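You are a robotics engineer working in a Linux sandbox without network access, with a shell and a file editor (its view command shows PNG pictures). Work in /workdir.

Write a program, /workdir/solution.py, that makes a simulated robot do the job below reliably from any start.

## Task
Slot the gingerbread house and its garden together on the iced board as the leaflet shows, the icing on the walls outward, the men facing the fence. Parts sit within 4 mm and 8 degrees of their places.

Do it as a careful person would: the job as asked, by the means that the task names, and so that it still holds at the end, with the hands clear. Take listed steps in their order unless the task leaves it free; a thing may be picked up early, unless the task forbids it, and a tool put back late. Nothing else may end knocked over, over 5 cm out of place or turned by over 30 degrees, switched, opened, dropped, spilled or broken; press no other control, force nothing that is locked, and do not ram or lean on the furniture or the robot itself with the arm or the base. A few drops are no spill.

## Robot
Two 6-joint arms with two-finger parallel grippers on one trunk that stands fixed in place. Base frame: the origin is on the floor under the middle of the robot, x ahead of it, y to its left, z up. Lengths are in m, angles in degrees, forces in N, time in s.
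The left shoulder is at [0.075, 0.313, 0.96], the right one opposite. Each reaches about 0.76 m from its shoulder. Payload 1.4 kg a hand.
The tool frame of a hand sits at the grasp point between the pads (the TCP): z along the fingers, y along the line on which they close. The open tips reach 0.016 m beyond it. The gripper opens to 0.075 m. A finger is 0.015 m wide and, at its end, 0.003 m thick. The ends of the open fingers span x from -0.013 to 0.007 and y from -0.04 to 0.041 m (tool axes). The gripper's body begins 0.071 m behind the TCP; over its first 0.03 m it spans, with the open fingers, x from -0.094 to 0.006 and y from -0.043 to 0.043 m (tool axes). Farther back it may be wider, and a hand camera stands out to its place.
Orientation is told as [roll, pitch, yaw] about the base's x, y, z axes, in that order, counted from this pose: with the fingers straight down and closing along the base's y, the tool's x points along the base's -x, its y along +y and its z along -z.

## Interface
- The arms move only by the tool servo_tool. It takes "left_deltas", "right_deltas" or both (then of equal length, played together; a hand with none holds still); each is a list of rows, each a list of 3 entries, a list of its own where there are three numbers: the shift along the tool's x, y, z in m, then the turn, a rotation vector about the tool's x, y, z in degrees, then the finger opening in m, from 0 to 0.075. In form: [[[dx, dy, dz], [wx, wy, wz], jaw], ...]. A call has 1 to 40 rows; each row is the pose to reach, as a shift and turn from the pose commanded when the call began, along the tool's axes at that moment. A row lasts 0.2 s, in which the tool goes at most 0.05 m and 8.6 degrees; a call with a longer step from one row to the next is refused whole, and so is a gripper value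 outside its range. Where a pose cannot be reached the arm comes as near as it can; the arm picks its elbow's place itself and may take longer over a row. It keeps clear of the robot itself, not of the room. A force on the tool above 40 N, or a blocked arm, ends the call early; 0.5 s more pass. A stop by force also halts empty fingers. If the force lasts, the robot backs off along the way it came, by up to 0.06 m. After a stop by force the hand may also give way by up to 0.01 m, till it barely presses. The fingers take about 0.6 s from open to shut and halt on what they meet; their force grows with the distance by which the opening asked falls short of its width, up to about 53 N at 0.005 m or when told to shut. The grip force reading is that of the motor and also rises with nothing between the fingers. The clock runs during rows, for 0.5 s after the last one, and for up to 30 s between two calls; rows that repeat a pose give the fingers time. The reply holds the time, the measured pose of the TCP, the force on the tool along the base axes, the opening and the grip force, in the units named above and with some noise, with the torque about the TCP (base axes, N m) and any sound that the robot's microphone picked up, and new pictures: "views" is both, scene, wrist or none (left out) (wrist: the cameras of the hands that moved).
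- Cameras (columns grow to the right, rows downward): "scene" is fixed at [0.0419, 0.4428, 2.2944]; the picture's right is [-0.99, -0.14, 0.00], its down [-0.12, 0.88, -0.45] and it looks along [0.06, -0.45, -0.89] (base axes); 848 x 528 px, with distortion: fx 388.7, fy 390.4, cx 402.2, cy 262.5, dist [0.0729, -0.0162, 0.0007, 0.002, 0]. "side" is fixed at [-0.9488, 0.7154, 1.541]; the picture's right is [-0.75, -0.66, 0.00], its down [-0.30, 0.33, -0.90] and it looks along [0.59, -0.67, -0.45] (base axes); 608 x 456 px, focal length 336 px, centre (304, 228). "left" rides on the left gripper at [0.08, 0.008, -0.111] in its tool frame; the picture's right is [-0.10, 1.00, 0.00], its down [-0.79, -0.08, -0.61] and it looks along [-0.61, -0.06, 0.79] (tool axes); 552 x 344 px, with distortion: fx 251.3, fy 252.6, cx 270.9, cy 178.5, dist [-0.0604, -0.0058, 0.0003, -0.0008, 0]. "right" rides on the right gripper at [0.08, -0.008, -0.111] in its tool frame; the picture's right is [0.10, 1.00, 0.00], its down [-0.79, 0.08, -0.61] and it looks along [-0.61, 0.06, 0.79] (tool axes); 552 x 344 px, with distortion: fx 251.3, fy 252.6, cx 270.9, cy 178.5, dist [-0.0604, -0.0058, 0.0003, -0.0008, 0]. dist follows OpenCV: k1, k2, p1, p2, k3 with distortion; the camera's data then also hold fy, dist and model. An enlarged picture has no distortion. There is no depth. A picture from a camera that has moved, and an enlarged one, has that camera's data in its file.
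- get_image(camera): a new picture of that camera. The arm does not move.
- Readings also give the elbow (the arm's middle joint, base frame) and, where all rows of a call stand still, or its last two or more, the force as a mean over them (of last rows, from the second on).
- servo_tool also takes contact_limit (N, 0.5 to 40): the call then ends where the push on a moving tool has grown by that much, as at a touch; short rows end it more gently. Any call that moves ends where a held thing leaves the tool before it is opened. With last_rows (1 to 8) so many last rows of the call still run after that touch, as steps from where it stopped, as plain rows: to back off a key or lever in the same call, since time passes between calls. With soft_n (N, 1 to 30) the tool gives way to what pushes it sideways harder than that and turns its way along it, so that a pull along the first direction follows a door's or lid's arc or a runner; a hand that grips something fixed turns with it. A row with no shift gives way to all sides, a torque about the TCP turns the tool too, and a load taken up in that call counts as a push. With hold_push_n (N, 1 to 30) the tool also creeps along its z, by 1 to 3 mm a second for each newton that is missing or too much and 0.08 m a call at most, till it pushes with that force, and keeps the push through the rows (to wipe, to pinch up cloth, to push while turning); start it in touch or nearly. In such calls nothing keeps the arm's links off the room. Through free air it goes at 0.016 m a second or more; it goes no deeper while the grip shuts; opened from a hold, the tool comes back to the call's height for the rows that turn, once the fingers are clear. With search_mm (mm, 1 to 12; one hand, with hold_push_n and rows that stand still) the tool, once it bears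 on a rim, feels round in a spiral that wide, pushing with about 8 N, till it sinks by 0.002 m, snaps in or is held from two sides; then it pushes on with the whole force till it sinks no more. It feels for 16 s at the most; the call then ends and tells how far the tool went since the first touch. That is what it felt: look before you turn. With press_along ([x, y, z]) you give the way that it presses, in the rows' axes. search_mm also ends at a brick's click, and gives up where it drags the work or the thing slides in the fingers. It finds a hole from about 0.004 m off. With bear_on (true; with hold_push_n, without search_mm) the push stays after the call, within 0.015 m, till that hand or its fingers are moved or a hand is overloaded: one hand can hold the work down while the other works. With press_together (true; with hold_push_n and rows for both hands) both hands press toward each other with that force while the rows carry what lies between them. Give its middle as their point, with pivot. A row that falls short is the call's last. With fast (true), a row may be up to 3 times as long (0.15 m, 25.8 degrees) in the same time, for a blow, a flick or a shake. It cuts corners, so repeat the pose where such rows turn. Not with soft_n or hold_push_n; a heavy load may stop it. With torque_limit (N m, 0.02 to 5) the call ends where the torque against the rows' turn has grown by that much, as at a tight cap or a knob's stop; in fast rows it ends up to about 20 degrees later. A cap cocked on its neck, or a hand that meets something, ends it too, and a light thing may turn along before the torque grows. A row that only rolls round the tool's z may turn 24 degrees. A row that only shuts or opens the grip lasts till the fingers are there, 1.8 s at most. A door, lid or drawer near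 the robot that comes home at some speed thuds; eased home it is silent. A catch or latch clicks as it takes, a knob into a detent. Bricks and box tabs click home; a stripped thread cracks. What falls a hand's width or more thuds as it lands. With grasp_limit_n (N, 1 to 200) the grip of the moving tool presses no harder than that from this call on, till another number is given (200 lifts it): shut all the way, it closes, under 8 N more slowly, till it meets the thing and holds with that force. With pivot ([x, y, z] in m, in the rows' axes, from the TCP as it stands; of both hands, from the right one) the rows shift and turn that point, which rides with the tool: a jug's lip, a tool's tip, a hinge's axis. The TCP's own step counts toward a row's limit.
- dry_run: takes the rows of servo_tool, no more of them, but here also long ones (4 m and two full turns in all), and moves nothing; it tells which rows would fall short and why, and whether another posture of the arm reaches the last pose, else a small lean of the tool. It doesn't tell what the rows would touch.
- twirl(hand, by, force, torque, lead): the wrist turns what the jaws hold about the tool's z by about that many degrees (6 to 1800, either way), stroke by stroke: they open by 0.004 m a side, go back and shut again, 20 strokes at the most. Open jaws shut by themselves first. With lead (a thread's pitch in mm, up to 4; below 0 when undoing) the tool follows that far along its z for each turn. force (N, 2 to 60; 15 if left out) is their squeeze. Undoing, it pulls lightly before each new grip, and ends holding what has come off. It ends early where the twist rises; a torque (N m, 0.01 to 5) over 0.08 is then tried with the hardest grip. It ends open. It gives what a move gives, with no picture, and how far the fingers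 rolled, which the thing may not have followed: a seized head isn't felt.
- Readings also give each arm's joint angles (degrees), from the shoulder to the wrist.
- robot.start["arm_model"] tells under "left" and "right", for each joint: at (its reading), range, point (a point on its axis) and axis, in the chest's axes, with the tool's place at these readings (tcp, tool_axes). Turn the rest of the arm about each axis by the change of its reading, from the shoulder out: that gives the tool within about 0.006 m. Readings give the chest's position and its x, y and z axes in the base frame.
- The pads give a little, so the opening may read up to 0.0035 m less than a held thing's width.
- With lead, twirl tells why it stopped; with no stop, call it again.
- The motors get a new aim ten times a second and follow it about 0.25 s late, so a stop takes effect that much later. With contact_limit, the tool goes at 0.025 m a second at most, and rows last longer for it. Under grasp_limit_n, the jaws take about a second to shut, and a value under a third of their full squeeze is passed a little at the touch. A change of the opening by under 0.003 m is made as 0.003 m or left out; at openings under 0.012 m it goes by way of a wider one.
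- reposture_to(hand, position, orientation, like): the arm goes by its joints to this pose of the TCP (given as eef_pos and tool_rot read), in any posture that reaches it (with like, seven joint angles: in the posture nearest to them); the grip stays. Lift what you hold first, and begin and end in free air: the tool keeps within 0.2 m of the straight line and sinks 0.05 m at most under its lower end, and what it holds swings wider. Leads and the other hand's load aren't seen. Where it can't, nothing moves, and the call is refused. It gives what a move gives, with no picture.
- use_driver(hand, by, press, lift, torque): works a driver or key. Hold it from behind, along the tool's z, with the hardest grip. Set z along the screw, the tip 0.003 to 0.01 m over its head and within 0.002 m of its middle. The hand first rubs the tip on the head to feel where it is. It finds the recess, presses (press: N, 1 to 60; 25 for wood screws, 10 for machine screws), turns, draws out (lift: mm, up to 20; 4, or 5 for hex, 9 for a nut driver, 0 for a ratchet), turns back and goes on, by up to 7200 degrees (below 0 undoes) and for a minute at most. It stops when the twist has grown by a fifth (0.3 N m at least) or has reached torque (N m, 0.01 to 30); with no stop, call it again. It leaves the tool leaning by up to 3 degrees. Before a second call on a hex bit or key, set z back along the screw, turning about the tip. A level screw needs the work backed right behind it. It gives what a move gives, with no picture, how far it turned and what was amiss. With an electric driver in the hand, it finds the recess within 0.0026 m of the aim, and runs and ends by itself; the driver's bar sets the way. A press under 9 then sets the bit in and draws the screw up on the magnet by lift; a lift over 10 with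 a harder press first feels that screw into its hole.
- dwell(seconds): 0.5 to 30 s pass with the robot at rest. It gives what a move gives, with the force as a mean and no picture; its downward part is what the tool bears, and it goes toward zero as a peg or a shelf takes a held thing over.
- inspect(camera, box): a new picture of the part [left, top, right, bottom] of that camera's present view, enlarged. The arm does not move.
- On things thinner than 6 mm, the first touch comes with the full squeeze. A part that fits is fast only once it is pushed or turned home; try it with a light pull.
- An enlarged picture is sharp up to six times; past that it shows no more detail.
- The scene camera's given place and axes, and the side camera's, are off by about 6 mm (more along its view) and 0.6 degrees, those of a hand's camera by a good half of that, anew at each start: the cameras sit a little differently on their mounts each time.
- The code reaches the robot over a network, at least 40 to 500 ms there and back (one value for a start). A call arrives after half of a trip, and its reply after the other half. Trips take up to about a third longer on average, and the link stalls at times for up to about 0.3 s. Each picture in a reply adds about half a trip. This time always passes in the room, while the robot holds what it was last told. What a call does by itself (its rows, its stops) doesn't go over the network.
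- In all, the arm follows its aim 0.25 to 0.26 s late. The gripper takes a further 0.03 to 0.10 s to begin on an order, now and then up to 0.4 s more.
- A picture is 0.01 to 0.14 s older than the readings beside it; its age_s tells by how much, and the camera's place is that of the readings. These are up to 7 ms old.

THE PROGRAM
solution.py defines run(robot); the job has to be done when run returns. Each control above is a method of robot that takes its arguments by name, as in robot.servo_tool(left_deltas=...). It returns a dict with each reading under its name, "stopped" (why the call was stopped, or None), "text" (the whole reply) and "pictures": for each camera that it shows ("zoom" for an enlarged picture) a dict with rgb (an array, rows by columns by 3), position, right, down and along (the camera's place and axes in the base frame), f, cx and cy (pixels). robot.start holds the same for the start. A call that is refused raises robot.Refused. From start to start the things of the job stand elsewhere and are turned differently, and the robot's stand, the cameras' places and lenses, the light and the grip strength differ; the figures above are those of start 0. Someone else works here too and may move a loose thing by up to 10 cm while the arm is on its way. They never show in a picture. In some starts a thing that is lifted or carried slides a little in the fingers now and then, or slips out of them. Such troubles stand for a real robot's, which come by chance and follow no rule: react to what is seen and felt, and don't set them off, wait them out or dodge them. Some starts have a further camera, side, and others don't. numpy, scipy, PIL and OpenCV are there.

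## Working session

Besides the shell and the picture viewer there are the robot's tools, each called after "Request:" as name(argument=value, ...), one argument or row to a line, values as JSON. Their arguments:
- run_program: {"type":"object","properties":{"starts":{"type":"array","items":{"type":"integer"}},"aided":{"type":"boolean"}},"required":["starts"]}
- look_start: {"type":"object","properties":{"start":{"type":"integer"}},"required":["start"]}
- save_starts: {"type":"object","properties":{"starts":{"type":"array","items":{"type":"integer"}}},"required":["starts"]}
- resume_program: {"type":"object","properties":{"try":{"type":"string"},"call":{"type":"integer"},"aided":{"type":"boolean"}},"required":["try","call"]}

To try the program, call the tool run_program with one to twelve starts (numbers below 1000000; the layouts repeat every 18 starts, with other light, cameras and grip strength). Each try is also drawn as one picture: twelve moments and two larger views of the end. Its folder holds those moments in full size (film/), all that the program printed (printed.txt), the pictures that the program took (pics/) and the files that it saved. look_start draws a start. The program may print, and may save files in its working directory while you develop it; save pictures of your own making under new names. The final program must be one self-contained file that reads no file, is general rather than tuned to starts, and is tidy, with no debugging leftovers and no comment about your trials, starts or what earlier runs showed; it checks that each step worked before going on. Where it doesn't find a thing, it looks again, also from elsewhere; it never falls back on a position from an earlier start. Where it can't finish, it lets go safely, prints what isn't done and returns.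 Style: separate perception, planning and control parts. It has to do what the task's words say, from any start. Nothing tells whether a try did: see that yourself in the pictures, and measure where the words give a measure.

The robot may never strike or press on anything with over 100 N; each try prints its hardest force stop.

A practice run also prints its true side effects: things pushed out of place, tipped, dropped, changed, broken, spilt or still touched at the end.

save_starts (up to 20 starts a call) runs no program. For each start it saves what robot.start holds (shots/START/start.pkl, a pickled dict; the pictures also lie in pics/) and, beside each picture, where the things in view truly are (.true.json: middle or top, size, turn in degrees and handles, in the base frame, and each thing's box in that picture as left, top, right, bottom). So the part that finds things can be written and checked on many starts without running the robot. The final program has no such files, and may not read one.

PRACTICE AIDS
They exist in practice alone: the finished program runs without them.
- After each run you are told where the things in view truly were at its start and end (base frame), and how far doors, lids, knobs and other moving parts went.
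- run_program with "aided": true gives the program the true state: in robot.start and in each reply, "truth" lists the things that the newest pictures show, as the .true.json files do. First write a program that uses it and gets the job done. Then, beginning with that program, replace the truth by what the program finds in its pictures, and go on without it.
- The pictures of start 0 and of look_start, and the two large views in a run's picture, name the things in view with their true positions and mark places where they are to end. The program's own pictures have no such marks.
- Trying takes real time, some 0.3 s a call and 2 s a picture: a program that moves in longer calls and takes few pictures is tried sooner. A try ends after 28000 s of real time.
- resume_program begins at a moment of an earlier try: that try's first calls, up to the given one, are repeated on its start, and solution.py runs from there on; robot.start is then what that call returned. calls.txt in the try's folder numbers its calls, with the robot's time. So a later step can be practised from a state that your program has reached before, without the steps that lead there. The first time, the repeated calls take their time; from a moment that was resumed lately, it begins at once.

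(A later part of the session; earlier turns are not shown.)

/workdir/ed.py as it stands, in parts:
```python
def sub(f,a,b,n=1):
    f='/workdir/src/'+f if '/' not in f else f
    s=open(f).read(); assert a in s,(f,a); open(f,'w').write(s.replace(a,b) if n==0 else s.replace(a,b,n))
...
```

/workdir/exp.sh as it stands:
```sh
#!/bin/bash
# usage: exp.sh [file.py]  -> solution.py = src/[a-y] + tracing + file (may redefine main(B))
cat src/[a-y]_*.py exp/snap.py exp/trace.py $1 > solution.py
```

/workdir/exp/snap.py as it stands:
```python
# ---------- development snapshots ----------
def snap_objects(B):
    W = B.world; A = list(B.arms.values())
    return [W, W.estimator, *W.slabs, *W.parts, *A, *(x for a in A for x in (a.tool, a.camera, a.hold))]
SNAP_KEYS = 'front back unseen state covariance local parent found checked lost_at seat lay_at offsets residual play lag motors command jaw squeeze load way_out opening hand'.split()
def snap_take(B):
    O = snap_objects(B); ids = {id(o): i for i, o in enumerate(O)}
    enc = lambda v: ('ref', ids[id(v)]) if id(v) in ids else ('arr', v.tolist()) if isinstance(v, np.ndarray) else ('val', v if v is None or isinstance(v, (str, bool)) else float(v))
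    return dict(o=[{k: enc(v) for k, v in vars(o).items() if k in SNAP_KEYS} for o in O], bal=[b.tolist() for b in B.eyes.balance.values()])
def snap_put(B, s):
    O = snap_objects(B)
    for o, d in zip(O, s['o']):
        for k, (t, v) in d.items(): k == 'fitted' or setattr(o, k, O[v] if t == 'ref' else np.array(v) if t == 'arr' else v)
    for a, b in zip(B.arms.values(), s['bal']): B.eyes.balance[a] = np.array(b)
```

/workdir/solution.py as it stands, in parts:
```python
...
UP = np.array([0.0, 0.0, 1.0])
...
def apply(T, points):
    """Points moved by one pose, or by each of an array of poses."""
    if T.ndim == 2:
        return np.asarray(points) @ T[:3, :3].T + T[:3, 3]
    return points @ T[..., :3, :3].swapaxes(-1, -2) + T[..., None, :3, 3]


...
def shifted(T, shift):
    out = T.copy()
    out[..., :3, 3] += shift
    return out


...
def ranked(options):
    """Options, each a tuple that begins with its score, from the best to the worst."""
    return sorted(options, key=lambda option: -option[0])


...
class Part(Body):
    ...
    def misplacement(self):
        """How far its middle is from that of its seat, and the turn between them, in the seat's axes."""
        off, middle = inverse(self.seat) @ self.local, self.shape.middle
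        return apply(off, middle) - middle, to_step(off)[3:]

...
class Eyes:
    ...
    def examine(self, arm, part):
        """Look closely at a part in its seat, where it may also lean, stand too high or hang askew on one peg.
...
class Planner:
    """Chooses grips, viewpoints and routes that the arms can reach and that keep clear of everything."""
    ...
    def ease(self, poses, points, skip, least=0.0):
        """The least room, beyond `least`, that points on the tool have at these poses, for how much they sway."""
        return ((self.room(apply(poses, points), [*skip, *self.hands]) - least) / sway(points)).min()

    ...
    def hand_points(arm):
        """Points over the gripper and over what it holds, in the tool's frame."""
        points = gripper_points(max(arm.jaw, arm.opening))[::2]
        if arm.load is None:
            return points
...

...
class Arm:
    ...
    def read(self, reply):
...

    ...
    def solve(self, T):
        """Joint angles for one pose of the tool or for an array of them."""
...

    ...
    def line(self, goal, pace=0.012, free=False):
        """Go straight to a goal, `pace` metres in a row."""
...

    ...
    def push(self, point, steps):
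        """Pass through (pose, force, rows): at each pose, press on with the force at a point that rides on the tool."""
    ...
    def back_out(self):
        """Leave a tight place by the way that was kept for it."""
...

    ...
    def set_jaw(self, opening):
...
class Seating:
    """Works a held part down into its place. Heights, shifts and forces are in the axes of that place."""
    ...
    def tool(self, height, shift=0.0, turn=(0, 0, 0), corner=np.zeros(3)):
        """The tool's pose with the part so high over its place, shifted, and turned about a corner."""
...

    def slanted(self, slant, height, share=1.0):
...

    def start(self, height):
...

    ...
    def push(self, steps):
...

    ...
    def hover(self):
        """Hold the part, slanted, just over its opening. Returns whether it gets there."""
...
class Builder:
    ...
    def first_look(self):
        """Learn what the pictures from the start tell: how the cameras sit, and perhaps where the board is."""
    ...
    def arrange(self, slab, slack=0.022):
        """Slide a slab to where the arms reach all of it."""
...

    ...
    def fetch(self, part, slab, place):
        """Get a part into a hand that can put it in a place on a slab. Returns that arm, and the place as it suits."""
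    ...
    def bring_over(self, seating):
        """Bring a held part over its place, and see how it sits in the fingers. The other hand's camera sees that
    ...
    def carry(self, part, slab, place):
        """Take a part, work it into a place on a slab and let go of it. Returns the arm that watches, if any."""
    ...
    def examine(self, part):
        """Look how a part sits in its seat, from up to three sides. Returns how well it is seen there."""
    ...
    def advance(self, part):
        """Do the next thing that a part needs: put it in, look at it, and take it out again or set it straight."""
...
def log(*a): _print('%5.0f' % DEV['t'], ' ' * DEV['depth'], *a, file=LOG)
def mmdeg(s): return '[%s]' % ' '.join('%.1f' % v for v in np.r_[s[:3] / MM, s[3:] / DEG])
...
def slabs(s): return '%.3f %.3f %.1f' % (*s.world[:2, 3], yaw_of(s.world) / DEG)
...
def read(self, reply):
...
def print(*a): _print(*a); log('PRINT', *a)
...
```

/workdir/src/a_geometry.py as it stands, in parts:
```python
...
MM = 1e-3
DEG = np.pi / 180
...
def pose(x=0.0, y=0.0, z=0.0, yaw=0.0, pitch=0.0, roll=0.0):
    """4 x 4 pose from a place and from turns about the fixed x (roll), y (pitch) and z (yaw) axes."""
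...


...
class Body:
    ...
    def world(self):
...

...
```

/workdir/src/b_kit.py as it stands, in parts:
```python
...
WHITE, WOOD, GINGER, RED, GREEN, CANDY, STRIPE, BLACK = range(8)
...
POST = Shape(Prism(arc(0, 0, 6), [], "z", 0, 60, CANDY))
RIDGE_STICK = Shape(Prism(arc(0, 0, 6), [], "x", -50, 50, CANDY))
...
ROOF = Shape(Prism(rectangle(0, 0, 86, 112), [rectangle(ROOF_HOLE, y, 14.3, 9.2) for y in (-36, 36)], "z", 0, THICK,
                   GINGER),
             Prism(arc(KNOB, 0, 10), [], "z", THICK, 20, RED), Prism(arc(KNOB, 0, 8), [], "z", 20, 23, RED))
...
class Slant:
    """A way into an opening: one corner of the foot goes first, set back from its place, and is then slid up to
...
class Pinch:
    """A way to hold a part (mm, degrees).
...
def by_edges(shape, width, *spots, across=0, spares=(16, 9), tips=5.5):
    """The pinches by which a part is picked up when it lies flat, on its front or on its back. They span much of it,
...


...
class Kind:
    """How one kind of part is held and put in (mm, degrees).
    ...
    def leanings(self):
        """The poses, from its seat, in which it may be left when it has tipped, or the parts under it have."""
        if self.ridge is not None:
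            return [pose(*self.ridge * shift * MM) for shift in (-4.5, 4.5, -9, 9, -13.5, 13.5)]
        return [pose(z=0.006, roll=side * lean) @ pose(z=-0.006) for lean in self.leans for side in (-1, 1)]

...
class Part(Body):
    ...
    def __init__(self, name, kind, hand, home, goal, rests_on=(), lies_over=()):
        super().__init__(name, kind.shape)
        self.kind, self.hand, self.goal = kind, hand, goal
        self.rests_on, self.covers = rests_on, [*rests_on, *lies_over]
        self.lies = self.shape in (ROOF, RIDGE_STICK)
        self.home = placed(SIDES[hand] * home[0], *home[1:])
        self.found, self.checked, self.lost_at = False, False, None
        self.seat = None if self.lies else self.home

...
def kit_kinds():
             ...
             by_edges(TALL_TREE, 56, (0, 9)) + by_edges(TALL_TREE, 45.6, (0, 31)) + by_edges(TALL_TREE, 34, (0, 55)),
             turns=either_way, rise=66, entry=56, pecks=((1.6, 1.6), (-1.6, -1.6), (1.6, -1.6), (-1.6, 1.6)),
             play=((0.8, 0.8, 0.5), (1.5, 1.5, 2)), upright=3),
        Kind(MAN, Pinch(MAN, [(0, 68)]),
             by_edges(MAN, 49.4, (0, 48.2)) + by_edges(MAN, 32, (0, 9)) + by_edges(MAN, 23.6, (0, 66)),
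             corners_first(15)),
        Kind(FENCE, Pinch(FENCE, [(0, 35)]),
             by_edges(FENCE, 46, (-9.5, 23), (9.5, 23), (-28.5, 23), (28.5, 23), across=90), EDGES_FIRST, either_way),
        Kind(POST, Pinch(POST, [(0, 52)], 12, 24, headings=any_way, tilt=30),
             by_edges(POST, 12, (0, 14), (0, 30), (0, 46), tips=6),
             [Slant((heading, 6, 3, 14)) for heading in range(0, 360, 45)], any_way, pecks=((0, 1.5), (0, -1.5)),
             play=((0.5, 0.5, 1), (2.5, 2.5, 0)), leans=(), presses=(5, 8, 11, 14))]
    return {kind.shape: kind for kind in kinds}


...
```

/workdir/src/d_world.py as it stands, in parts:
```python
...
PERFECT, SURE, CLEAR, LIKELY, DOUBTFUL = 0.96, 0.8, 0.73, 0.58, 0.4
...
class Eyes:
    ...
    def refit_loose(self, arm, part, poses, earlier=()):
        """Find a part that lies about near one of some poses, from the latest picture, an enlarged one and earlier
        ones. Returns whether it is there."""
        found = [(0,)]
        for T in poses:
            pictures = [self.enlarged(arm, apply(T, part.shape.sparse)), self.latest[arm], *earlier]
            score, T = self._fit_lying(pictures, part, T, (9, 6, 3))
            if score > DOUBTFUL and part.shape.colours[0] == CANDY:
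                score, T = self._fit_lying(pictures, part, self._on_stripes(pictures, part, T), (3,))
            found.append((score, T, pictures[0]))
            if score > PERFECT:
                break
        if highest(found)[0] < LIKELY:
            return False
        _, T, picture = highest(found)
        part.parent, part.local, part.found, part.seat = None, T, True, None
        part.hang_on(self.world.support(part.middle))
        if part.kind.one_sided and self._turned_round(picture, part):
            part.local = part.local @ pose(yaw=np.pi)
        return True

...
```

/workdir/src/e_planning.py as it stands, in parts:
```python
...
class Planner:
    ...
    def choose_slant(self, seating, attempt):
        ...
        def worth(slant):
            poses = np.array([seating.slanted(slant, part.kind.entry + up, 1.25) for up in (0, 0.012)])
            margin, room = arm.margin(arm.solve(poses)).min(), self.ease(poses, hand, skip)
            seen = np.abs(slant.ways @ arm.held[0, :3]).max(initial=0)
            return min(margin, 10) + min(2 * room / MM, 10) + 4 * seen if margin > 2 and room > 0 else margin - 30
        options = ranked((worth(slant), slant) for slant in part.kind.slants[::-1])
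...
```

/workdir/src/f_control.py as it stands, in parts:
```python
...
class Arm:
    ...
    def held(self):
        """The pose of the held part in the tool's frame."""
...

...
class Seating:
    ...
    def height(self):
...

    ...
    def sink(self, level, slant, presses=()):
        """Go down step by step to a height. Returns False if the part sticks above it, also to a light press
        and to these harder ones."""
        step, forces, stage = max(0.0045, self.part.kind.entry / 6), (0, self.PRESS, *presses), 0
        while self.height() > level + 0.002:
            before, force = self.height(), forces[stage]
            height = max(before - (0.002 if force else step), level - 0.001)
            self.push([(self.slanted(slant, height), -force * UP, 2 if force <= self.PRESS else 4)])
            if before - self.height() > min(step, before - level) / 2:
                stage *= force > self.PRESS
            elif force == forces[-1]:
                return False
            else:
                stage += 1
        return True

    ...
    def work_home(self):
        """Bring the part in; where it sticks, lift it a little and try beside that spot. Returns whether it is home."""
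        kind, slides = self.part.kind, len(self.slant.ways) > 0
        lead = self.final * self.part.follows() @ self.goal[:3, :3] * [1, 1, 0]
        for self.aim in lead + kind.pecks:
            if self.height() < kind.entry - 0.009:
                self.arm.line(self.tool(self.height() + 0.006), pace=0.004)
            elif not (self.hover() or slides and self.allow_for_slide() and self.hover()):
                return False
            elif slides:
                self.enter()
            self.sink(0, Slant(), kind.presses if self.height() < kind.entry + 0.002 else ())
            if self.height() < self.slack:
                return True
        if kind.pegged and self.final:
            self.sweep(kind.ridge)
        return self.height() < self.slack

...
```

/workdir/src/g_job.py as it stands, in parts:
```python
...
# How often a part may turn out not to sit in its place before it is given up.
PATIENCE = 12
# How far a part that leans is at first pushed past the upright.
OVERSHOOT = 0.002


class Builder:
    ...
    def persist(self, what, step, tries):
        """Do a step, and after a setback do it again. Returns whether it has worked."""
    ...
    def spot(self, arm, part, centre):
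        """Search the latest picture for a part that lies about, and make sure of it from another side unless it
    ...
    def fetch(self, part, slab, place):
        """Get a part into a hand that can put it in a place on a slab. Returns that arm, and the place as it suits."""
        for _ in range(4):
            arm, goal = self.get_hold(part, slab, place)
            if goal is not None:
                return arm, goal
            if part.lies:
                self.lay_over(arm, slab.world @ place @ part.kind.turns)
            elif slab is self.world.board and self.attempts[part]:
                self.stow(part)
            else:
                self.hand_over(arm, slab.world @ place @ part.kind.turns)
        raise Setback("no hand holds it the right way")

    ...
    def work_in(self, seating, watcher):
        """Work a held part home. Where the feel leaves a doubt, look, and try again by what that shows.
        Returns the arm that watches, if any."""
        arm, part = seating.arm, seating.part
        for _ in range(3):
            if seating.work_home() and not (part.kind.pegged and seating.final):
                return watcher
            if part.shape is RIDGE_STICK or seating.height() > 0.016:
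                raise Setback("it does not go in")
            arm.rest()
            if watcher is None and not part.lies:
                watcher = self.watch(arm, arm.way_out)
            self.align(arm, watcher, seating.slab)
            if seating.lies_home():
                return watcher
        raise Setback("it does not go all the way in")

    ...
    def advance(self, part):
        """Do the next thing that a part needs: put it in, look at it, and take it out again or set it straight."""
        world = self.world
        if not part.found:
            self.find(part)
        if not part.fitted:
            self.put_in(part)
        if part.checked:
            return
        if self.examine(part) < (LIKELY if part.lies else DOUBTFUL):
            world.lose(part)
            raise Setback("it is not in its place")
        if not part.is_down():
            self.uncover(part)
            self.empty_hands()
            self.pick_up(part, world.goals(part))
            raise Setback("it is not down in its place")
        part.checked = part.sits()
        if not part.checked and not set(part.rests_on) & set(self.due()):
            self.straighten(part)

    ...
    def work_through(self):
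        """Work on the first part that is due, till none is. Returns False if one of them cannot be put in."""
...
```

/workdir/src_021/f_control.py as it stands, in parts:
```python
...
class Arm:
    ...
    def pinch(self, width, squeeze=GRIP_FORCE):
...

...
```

View /workdir/v/a.png

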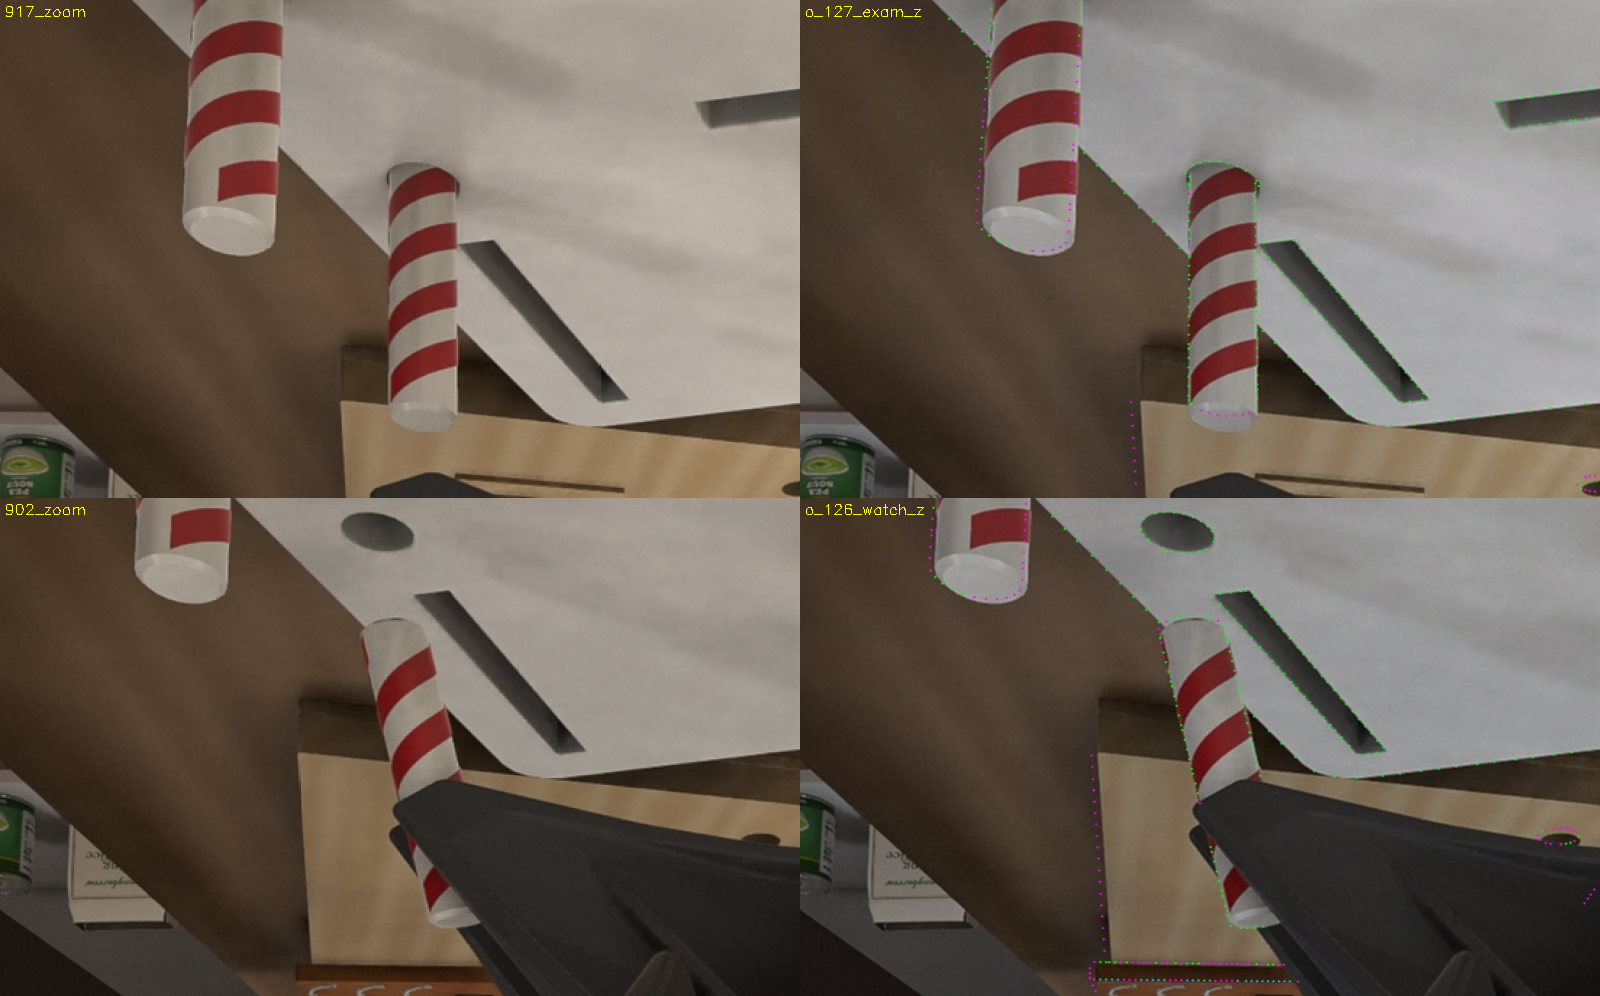

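```bash
cd /workdir && for f in runs/03[4678]_start*/log.txt; do n=$(grep -c ' > review' $f); if [ $n -gt 1 ]; then echo "== $f $n"; awk '/> review/{p=1} p' $f | grep -E ' review|> straighten|OFF|PRINT' | cut -c1-150 | head -24; fi; done; grep -n "disturbed" src/*.py
```

```text
== runs/034_start204/log.txt 2
 1354  > review 
 1366   examine left left man 0.67 [-0.6 -0.2 5.5 1.7 -0.5 0.0] OFF #110 
 1386  review  ['left man', 'right man'] (9.1s)
 1408   examine right right man 0.83 [0.3 3.3 -0.6 -5.3 -0.1 0.3] OFF #121 
 1412   > straighten right man
 1448  > review 
 1475   examine right left man 0.50 [-0.5 -0.9 6.0 0.3 -0.3 -0.1] OFF #141 
 1475  review  ['right roof', 'tall tree', 'left man'] (6.9s)
 1492   examine right tall tree 0.69 [0.3 -2.9 -0.9 4.4 0.8 -0.3] OFF #143 
 1588  PRINT undone []
 1588  PRINT t 1588 calls 682 real 2049 cpu 162 fitted: 1111111111111111
== runs/034_start206/log.txt 2
 1434  > review 
 1443   examine left right roof 0.46 [-0.6 1.4 4.1 -4.4 0.6 0.8] OFF #127 
 1443   examine left left man 0.57 [-0.8 -0.4 5.5 -0.0 -0.8 0.1] OFF #131 
 1463  review  ['door', 'right roof', 'short tree', 'tall tree', 'left man', 'right man'] (13.6s)
 1489   examine right right roof 0.91 [1.4 2.4 -2.3 -0.2 -0.6 0.1] OFF #146 
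 1492   > straighten right roof
 1595  > review 
 1604   examine left ridge stick 0.86 [-4.7 1.4 -0.6 -0.0 -0.3 0.3] OFF #162 
 1604   examine left left man 0.59 [-0.6 -0.6 5.7 0.3 -0.1 -0.0] OFF #165 
 1604   examine left right man 0.48 [-0.2 -3.0 -0.4 5.3 -0.1 0.5] OFF #166 
 1620  review  ['door', 'short tree', 'tall tree', 'left man', 'right man'] (10.0s)
 1750  PRINT undone []
 1750  PRINT t 1750 calls 728 real 2234 cpu 212 fitted: 1111111111111111
== runs/034_start209/log.txt 3
 1351  > review 
 1380  review  ['door', 'tall tree', 'left man', 'right man'] (12.6s)
 1394   examine left door 0.87 [-0.4 0.9 -1.2 -4.2 -0.7 -0.2] OFF #124 
 1399   examine left door 0.56 [-0.1 -1.3 0.4 3.8 0.3 0.2] OFF #125 
 1399   > straighten door
 1434  PRINT door: the fingers have met something
 1481  > review 
 1493   examine left door 0.54 [0.0 -4.1 -0.3 11.1 -0.0 0.1] OFF #135 
 1493   examine left left roof 0.73 [4.2 -5.1 -2.3 0.5 -0.1 -0.1] OFF #136 
 1493   examine left right roof 0.65 [-0.1 4.7 -0.6 0.0 -0.1 -0.5] OFF #137 
 1493   examine left left man 0.55 [-0.4 -0.4 6.1 -0.7 -0.3 0.1] OFF #141 
 1514   examine right left roof 0.73 [1.2 -4.7 0.3 0.2 0.2 -0.6] OFF #149 
 1514   examine right right roof 0.74 [0.7 5.3 0.4 0.4 -0.3 -0.3] OFF #150 
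 1514   examine right right man 0.42 [-0.5 -0.7 5.3 0.6 -0.3 0.1] OFF #153 
 1514  review  ['door', 'left roof', 'right roof', 'tall tree', 'left man', 'right man'] (13.4s)
 1534   examine left left roof 0.89 [0.8 -4.3 -0.1 -0.3 0.4 -0.6] OFF #155 
 1538   examine left left roof 0.93 [1.4 -3.7 0.5 0.1 0.0 -0.5] OFF #156 
 1538   > straighten left roof
 1579   examine right ridge stick 0.89 [-3.6 0.8 1.4 0.0 0.0 -0.2] OFF #160 
 1583   examine right ridge stick 0.93 [-2.8 0.1 1.7 0.0 0.3 -0.1] OFF #161 
 1583   > straighten ridge stick
 1665  > review 
 1677   examine left door 0.49 [0.1 -3.7 -0.2 10.6 0.0 0.1] OFF #170 
 1697  review  ['door', 'left man', 'right man'] (9.0s)
== runs/036_start316/log.txt 2
 1434  > review 
 1443   examine left left man 0.75 [-1.1 -0.1 5.5 0.5 -1.1 -0.1] OFF #123 
 1443   examine left right man 0.71 [-0.3 -2.7 -0.5 5.0 -0.4 0.6] OFF #124 
 1464   examine right left man 0.83 [-0.0 -0.0 6.0 -0.3 0.1 0.5] OFF #130 
 1464   examine right right man 0.60 [-0.3 -2.6 -0.4 4.3 -0.2 -0.7] OFF #131 
 1464  review  ['left man', 'right man'] (10.0s)
 1486   examine right right man 0.82 [0.1 -3.5 1.4 5.4 0.2 0.9] OFF #133 
 1490   > straighten right man
 1515   examine right right man 0.65 [-0.1 3.4 1.3 -5.8 0.3 -0.2] OFF #135 
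 1519   examine right right man 0.66 [-0.1 6.3 -0.4 -11.3 0.4 0.5] OFF #136 
 1519   > straighten right man
 1544  > review 
 1554   examine left right man 0.52 [-0.6 -2.9 -0.3 5.7 -0.6 0.1] OFF #146 
 1574   examine right right man 0.43 [-0.4 -3.6 0.2 5.7 -0.5 -0.3] OFF #153 
 1574  review  ['right man'] (12.2s)
 1588  PRINT undone []
 1588  PRINT t 1588 calls 677 real 2060 cpu 153 fitted: 1111111111111111
== runs/037_start318/log.txt 2
 2219  > review 
 2231   examine left ridge stick 0.92 [3.2 -1.8 -1.4 0.0 -0.3 -0.2] OFF #160 
 2231   examine left right post 0.78 [-0.2 0.3 5.8 -1.3 0.1 0.0] OFF #168 
 2253   examine right ridge stick 0.92 [3.8 -0.6 -0.1 -0.0 -0.6 -0.1] OFF #170 
 2253   examine right right post 0.85 [1.1 -1.1 11.6 0.7 2.0 -0.0] OFF #173 
 2253  review  ['ridge stick', 'left man', 'right man', 'right post'] (8.9s)
 2261   examine right ridge stick 0.94 [3.8 -0.6 0.9 0.0 -0.4 -0.2] OFF #174 
 2265   examine right ridge stick 0.93 [2.3 -0.8 2.9 -0.0 -0.3 -0.2] OFF #175 
 2265   > straighten ridge stick
 2351  > review 
 2363   examine left left post 0.85 [-0.3 -0.9 11.8 1.4 -0.5 0.0] OFF #193 
 2386  review  ['left man', 'left fence'] (8.9s)
 2414  PRINT undone []
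 2414  PRINT t 2414 calls 904 real 3137 cpu 201 fitted: 1111111111111111
== runs/037_start407/log.txt 2
 1538  > review 
 1569  review  ['door', 'right roof', 'short tree', 'left man', 'right man'] (8.6s)
 1586   examine left door 0.90 [-0.4 0.6 -0.7 -3.8 -0.5 0.0] OFF #129 
 1591   > straighten door
 1702  > review 
 1714   examine left door 0.44 [0.5 -4.1 -0.5 11.4 0.4 0.1] OFF #146 
 1714   examine left left man 0.67 [-1.0 -0.8 5.7 0.2 -1.0 -0.1] OFF #152 
 1714   examine left right man 0.48 [0.2 -3.7 -0.2 6.3 0.2 -0.0] OFF #153 
 1736   examine right left post 0.88 [0.5 0.4 5.8 -0.8 0.6 -0.0] OFF #165 
 1736  review  ['door', 'right roof', 'short tree', 'left man', 'right man', 'left fence', 'left post'] (12.0s)
 1903  PRINT undone []
 1903  PRINT t 1903 calls 689 real 2458 cpu 219 fitted: 1111111111111111
src/d_world.py:79:        self.front, self.back, self.unseen, self.disturbed = 0.3, 0.62, 0.15, False
src/d_world.py:161:        self.disturbed = True
src/g_job.py:473:        """Look once more at all parts that later work may have disturbed, to check them."""
src/g_job.py:544:                if not self.work_through() or not world.disturbed:
src/g_job.py:546:                world.disturbed = False
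```

```bash
cd /workdir && cp -r src src_039b 2>/dev/null; cat > /tmp/e.py <<'E'
from ed import *
sub('src/b_kit.py', '''        Kind(POST, Pinch(POST, [(0, 52)], 12, 24, headings=any_way, tilt=30),
             by_edges(POST, 12, (0, 14), (0, 30), (0, 46), tips=6),
             [Slant((heading, 6, 3, 14)) for heading in range(0, 360, 45)], any_way, pecks=((0, 1.5), (0, -1.5)),
             play=((0.5, 0.5, 1), (2.5, 2.5, 0)), leans=(), presses=(5, 8, 11, 14))]''',
'''        Kind(POST, Pinch(POST, [(0, 52)], 12, 45, headings=any_way, tilt=30),
             by_edges(POST, 12, (0, 14), (0, 30), (0, 46), tips=6),
             [Slant((heading, 6, *steep)) for heading in range(0, 360, 45) for steep in ((3, 14), (4.5, 22))], any_way,
             play=((0.5, 0.5, 1), (2.5, 2.5, 0)), leans=(5,), presses=(5, 8, 11, 14))]''')
sub('src/b_kit.py', '''        return [pose(z=0.006, roll=side * lean) @ pose(z=-0.006) for lean in self.leans for side in (-1, 1)]''',
'''        sides = np.arange(0, 360, 90 if self.shape is POST else 180) * DEG
        return [pose(z=0.006, yaw=side, roll=lean) @ pose(z=-0.006, yaw=-side) for lean in self.leans for side in sides]''')
sub('src/b_kit.py', '''        self.lies = self.shape in (ROOF, RIDGE_STICK)
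''', '''        self.lies, self.candy = self.shape in (ROOF, RIDGE_STICK), self.shape in (POST, RIDGE_STICK)
''')
sub('src/d_world.py', 'part.shape.colours[0] == CANDY', 'part.candy')
sub('src/f_control.py', '''        and to these harder ones."""
        step, forces, stage = max(0.0045, self.part.kind.entry / 6), (0, self.PRESS, *presses), 0
''', '''        and to these harder ones. The first of them has to take it into its opening."""
        entry = self.part.kind.entry
        step, forces, stage = max(0.0045, entry / 6), (0, self.PRESS, *presses), 0
''')
sub('src/f_control.py', '''            elif force == forces[-1]:
''', '''            elif force == forces[-1] or force > self.PRESS and self.height() > entry - 0.002:
''')
sub('src/f_control.py', '''        """Bring the part in; where it sticks, lift it a little and try beside that spot. Returns whether it is home."""''',
'''        """Bring the part in; where it sticks, lift it a little and try beside that spot. A tight fit is pressed till
        it sinks no more. Returns whether it is home."""''')
sub('src/f_control.py', '''            self.sink(0, Slant(), kind.presses if self.height() < kind.entry + 0.002 else ())
''', '''            presses = kind.presses if self.height() < kind.entry + 0.002 else ()
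            self.sink(-0.008 if presses else 0, Slant(), presses)
''')
sub('src/g_job.py', 'if part.shape is RIDGE_STICK or seating.height() > 0.016:', 'if part.candy or seating.height() > 0.016:')
sub('src/g_job.py', '(LIKELY if part.lies else DOUBTFUL)', '(LIKELY if part.lies or part.candy else DOUBTFUL)')
sub('src/g_job.py', '''            for _ in range(4):
                if not self.work_through() or not world.disturbed:
                    break
                world.disturbed = False
                self.persist("review", self.review, 3)
''', '''            reviews = 0
            while self.work_through() and world.disturbed and reviews < REVIEWS:
                world.disturbed, reviews = False, reviews + 1
                self.persist("review", self.review, 3)
''')
sub('src/g_job.py', '''PATIENCE = 12
''', '''PATIENCE = 12
# How often all parts are looked over anew, as long as that leads to more work.
REVIEWS = 4
''')
sub('src/e_planning.py', '''            seen = np.abs(slant.ways @ arm.held[0, :3]).max(initial=0)
            return min(margin, 10) + min(2 * room / MM, 10) + 4 * seen if margin > 2 and room > 0 else margin - 30''',
'''            catch = 4 * np.abs(slant.ways @ arm.held[0, :3]).max(initial=0) + 25 * np.linalg.norm(slant.turn)
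            return min(margin, 10) + min(2 * room / MM, 10) + catch if margin > 2 and room > 0 else margin - 30''')
E
PYTHONPATH=. python /tmp/e.py; rm -rf src_039b; sed -n '/^def pose/,/^def /p' src/a_geometry.py; cat exp/sim.py
```

```text
def pose(x=0.0, y=0.0, z=0.0, yaw=0.0, pitch=0.0, roll=0.0):
    """4 x 4 pose from a place and from turns about the fixed x (roll), y (pitch) and z (yaw) axes."""
    T = np.eye(4)
    T[:3, :3] = Rotation.from_euler("xyz", [roll, pitch, yaw]).as_matrix()
    T[:3, 3] = x, y, z
    return T


def placed(x, y, z=0.0, yaw=0.0):
"offline planning harness: perfect perception, exact motion"
import sys,os; sys.path.insert(0,'/workdir'); os.chdir('/workdir')
from lib import *
import time
np.set_printoptions(precision=1,suppress=True,linewidth=200)
def layout(n):
    T={}
    for f in glob.glob(f'shots/{n}/pics/*.true.json'):
        d=json.load(open(f)); d=d if isinstance(d,list) else d.get('things',d)
        for t in d: T[(t['name'],tuple(t['centre']))]=t
    return lambda nm:[t for (k,_),t in sorted(T.items(),key=lambda kv:-kv[0][1][1]) if k==nm]
V=int(os.environ.get('V',0)); S={}
def note(k,v,f=min): S['cur'][k]=f(S['cur'].get(k,v),v)
def follow(self,path,free=False):
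    P=S['B'].planner; pts=P.hand_points(self); T=tool_pose(self.side,np.array(path))
    skip=[self.tool,self.load]+([] if S['travel'] else S['B'].world.slabs+[p for p in S['B'].world.parts if p is S.get('part') or self.load is not None])
    r=P.room(apply(T,pts),skip).min()*1e3
    if S['travel']: note('room',r)
    note('marg',joint_margin(np.array(path)-self.offsets).min()); S['rows']+=len(path)+3
    self.motors=path[-1]-self.offsets; self.opening=self.jaw if self.jaw else self.opening; self.reckon(); return np.zeros(6)
Arm.follow=follow
def set_jaw(self,o,s=0): self.jaw=min(o,WIDE_OPEN); self.opening=self.jaw
Arm.set_jaw=set_jaw
def shut(self,w,s=0): self.jaw=0; self.opening=w
Arm.shut=shut
_line=Arm.line
def line(self,*g,**k):
    r=_line(self,*g,**k); note('miss',np.linalg.norm(gap(g[-1],self.tool.world)[:3])*1e3,max); return r
Arm.line=line
def work_home(self): self.arm.line(self.tool(0)); return True
Seating.work_home=work_home
_move=Builder.move
def move(self,arm,j):
    arm.back_out(); S['travel']=True
    try: _move(self,arm,j)
    finally: S['travel']=False
Builder.move=move
for nm in('locate','align','track','refit_held','confirm'): setattr(Eyes,nm,lambda *a,**k:True)
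Eyes.picture=lambda s,arm:s.latest[arm]
Arm.rest=Eyes.examine=Eyes.refit_seated=Eyes.refit_loose=lambda *a,**k:True
_g=Builder.grasp
def grasp(self,part,r,*a):
    S['part']=part
    if r:
        k=part.kind; c=S['cur']; c['score']=r.score; c['lean']=np.arccos(min(1,-r.pose[:3,2]@r.pinch.way))/DEG; c['open']=r.opening/MM
        if r.arm.name!=part.hand or r.pinch is not k.pinch: c.setdefault('h',[]).append(r.arm.name[0]+':'+pname(k,r.pinch))
    return _g(self,part,r,*a)
Builder.grasp=grasp
def pname(k,p): return 'std' if p is k.pinch else ('edge%d' if p.dip else 'face%d')%k.pinches.index(p)
_cm=Planner.choose_meeting
def cm(self,g,goals):
    t0=time.process_time(); T,r=_cm(self,g,goals); t=r.arm
    S['cur'].setdefault('h',[]).append('>%s:%s m%.0f/%.0f e%.0f %.0fs'%(t.name[0],pname(g.load.kind,r.pinch),g.margin(g.solve(T@inverse(g.held))),t.margin(t.solve(T@r.pose)),1e3*self._between_hands(inverse(g.held),g.pinch,r.pose,r.pinch),time.process_time()-t0)); return T,r
Planner.choose_meeting=cm
_wd=Planner.widest
_lg=Builder.let_go
def lg(self,st,*a):
    _lg(self,st,*a); S['cur']['rel']=st.arm.jaw/MM
Builder.let_go=lg
_ch=Planner.choose_handle
def ch(self,slab,st):
    r=_ch(self,slab,st); S['cur'].setdefault('h',[]).append('%s(%.0f,%.0f)t%.0f %d/%d'%(r[1].name[0],*r[2][:2,3]*1e3,np.arcsin(r[2][2,0])/DEG,r[5],len(st))); return r
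Planner.choose_handle=ch
_cs=Planner.choose_slant
def cs(self,st,att):
    r=_cs(self,st,att); S['cur']['slants']=len({id(_cs(self,st,k)) for k in range(8)}); T=st.slanted(r,st.part.kind.entry)
    S['cur']['smarg']=st.arm.margin(st.arm.solve(T)); S['cur']['sroom']=self.room(apply(T,self.hand_points(st.arm)),[st.part,st.slab,*self.hands,*st.part.rests_on]).min()*1e3; return r
Planner.choose_slant=cs
_w=Builder.watch
def watch(self,arm,later):
    w=_w(self,arm,later); part=arm.load
    if w is None: S['cur']['NOWATCH']=1; return w
    eye=w.camera.world[:3,3]; pts=apply(part.world,part.shape.sparse); lens=self.eyes.latest[w]
    S['cur']['face']=abs(unit(pts.mean(0)-eye)@arm.tool.world[:3,1])*100
    sc=[b for b in self.world.scene() if b is not part and b is not w.tool]
    S['cur']['vis']=(lens.shows(lens.project(pts))&~hidden(eye,pts,sc)).mean()*100
    return w
Builder.watch=watch
_rt=Planner.route
def rt(self,arm,goal):
    try: return _rt(self,arm,goal)
    except Setback:
        import traceback; print('ROUTE',arm.name,arm.joints/DEG,goal/DEG,[f.name for f in traceback.extract_stack()[-6:-2]]); raise
Planner.route=rt
def sfind(self,part):
    if part.local is not None and getattr(part,'laid',0):
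        c=part.middle; part.parent=None; part.local=pose(*c[:2],self.world.floor(c),1.)@part.kind.resting[min(1,len(part.kind.resting)-1)]; part.hang_on(self.world.support(c)); part.laid=0
    part.found=True
Builder.find=sfind
_pd=Builder.put_down
def pd(self,arm):
    p=arm.load; _pd(self,arm); p.laid=1; S['cur'].setdefault('h',[]).append('PUT %s %s'%(p.name,p.middle[:2]/MM))
Builder.put_down=pd
_p=Builder.persist
def persist(self,what,step,tries):
    old=S['cur']; S['cur']=c={}; t=time.process_time(); r=_p(self,what,step,S.get('tries',1)); S['cur']=old
    bad=not r or c.get('room',9)<3 or c.get('marg',9)<2.9 or c.get('miss',0)>2 or 'NOWATCH' in c or c.get('vis',99)<40 or c.get('score',9)<3 or c.get('smarg',9)<3 or c.get('sroom',9)<1
    if c and(V or bad or 'h' in c): print('  %-13s'%what,'' if r else 'FAILED',' '.join('%s %s'%(k,v if k=='h' else '%.0f'%v) for k,v in c.items()),'%.0fs'%(time.process_time()-t))
    if not r:
        for p in self.world.parts:
            if p.name==what: p.parent,p.local,p.seat=self.world.board,p.goal,p.goal; p.found=p.checked=True; [setattr(a,'load',None) for a in self.arms.values()]
    return True
Builder.persist=persist
STICKS={2:(.213,-.066,50),3:(.27,-.05,100),5:(.28,-.05,80),7:(.29,-.05,120),8:(.37,0,90),16:(.28,.05,70),17:(.34,-.05,100)}
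def setup(n,seed):
    class R: start=pickle.load(open(f'shots/{n}/start.pkl','rb'))
    B=S['B']=Builder(R()); W=B.world; g=layout(n); rnd=np.random.default_rng(seed*100+n); S.update(cur={},travel=False,rows=0)
    def survey():
        for arm in B.arms.values():
            arm.offsets=rnd.normal(0,2.5*DEG,6)*(seed>0); arm.reckon(); p=B.eyes.latest[arm]=Picture(R.start['pictures'][arm.name],arm.camera); p.block(arm.tool,0.075)
        for slab,nm in zip(W.slabs,('iced cake board','door gable','window gable')):
            t=g(nm)[0]; slab.local=pose(*t['centre'][:2],W.table+slab.height,t['yaw']*DEG)
            for b in W.group(slab): b.found=True
        for p,t in zip(W.parts[5:7],g('gingerbread roof')):
            p.local=pose(*t['centre'][:2],t['centre'][2]-.0115,t['yaw']*DEG,t['tilt']*DEG); p.found=True; p.hang_on(W.support(p.world[:3,3]))
        p=W.parts[7]; p.found=True
        if n in STICKS: p.local=pose(*STICKS[n][:2],W.table+.006,STICKS[n][2]*DEG)
        else: p.parent=W.racks['right']; p.local=placed(-111.5,-179,8,126) if n==13 else p.home if n not in(4,6,12) else placed(-60,-87,6,10)
        W.note_extent()
    B.survey=survey; B.first_look=lambda:None; return B
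if __name__=='__main__':
    seed=int(sys.argv[2]) if len(sys.argv)>2 else 0
    for n in (range(18) if sys.argv[1]=='all' else map(int,sys.argv[1].split(','))):
        print('layout',n,flush=True); B=setup(n,seed); B.build(); B.tidy_up()
```

```bash
cd /workdir && cat > exp/e10.py <<'E'

def main(B):
    w = B.world
    B.first_look(); B.persist('survey', B.survey, 3)
    for slab in w.slabs[::-1]: B.persist(slab.name, lambda: B.arrange(slab), 5)
    raw = B.eyes.robot.r; last = {}; V = dict(axis=0); rnd = np.random.default_rng(1)
    class Spy:
        def __init__(s): s.start, s.Refused = raw.start, raw.Refused
        def __getattr__(s, name):
            def f(**k):
                r = getattr(raw, name)(**k)
                if name == 'get_image': last['t'] = r.get('truth', [])
                return r
            return f
    B.eyes.robot.r = Spy()
    def truth(part):
        T = last.get('t', []); b = [t for t in T if 'board' in t['name']]; s = [t for t in T if 'stick' in t['name']]
        if not b or not s: return '-'
        b = b[0]; s = min(s, key=lambda t: np.linalg.norm(t['centre'] - part.middle))
        a = np.radians(b['yaw']); R = np.array([[np.cos(a), -np.sin(a)], [np.sin(a), np.cos(a)]])
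        true = np.r_[(np.array(s['centre'][:2]) - b['centre'][:2]) @ R, s['centre'][2] - 0.764]
        return 'true %s tilt %s size %s' % ((true - apply(part.goal, part.shape.middle)) / MM, s.get('tilt'), s['size'])
    def choose_slant(self, seating, attempt):
        arm, part = seating.arm, seating.part
        hand, skip = self.hand_points(arm), [part, seating.slab, *part.rests_on]
        def worth(slant):
            poses = np.array([seating.slanted(slant, part.kind.entry + up, 1.25) for up in (0, 0.012)])
            margin, room = arm.margin(arm.solve(poses)).min(), self.ease(poses, hand, skip)
            catch = 12 * np.abs(slant.ways @ arm.held[V['axis'], :3]).max(initial=0) + 25 * np.linalg.norm(slant.turn)
            return min(margin, 10) + min(2 * room / MM, 10) + catch if margin > 2 and room > 0 else margin - 30
        options = ranked((worth(slant), slant) for slant in part.kind.slants[::-1])
        usable = [slant for value, slant in options if value > options[0][0] - 8]
        s = usable[attempt % len(usable)]
        V.setdefault('ways', []).append('%s/%.0f' % (arm.held[:3, :3] @ s.ways[0], np.linalg.norm(s.turn) / DEG))
        return s
    keep = Planner.choose_slant
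    tally = collections.defaultdict(str)
    for part in w.parts[-2:]:
        Planner.choose_slant = choose_slant
        for k in range(12):
            squeeze, V['axis'] = [(24, 0), (45, 0), (24, 1), (45, 1)][k % 4]
            part.kind.pinch.squeeze = squeeze; V['ways'] = []
            if k % 4 == 0: a = rnd.uniform(0, 6.3)
            part.kind.pecks = np.array([[np.cos(a), np.sin(a), 0]]) * 0.002
            n = 0
            while n < 5:
                n += 1
                if B.persist(part.name, lambda: B.carry(part, w.board, part.goal), 1): break
                part.kind.pecks = np.zeros((1, 3))
            sc = []
            if part.fitted: B.persist(part.name, lambda: sc.append(B.examine(part)), 1)
            log('TRIAL', part.name[0], squeeze, 'xy'[V['axis']], 'n', n, *V['ways'], truth(part), 'seen', np.round(sc, 2).tolist(), mmdeg(np.r_[part.misplacement()]) if part.fitted else '')
            tally[squeeze, V['axis']] += str(n)
        part.kind.pecks = np.zeros((1, 3)); Planner.choose_slant = keep
    print(dict(tally))
    for part, angle in zip(w.parts[-2:], (0, 25)):
        def spoil():
            arm, goal = B.fetch(part, w.board, part.goal)
            st = Seating(arm, part, w.board, goal); B.bring_over(st); st.hover()
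            if angle:
                T = st.tool(0.008, 0.0005 * st.slant.ways[0], st.slant.turn * 1.1, st.slant.corner)
                st.push([(st.start(0.01), -UP, 3), (T, -2 * UP + st.slant.ways[0], 4), (T, -9 * UP, 5)])
            else:
                st.aim = np.array([0.004, 0, 0]); arm.line(st.tool(0.018)); st.sink(0, Slant())
            arm.set_jaw(0.036)
            arm.load, part.parent, part.local, part.seat = None, w.board, goal, goal
            arm.way_out = shifted(arm.tool.world, UP * 0.07); arm.back_out(); part.checked = False
        B.persist(part.name, spoil, 1)
        for k in range(5):
            if not part.checked:
                B.persist(part.name, lambda: B.advance(part), 1); log('SPOILT', part.name, k, part.checked, truth(part))
E
./exp.sh exp/e10.py && python -c "import ast;ast.parse(open('solution.py').read())"
```

```text
(no output)
```

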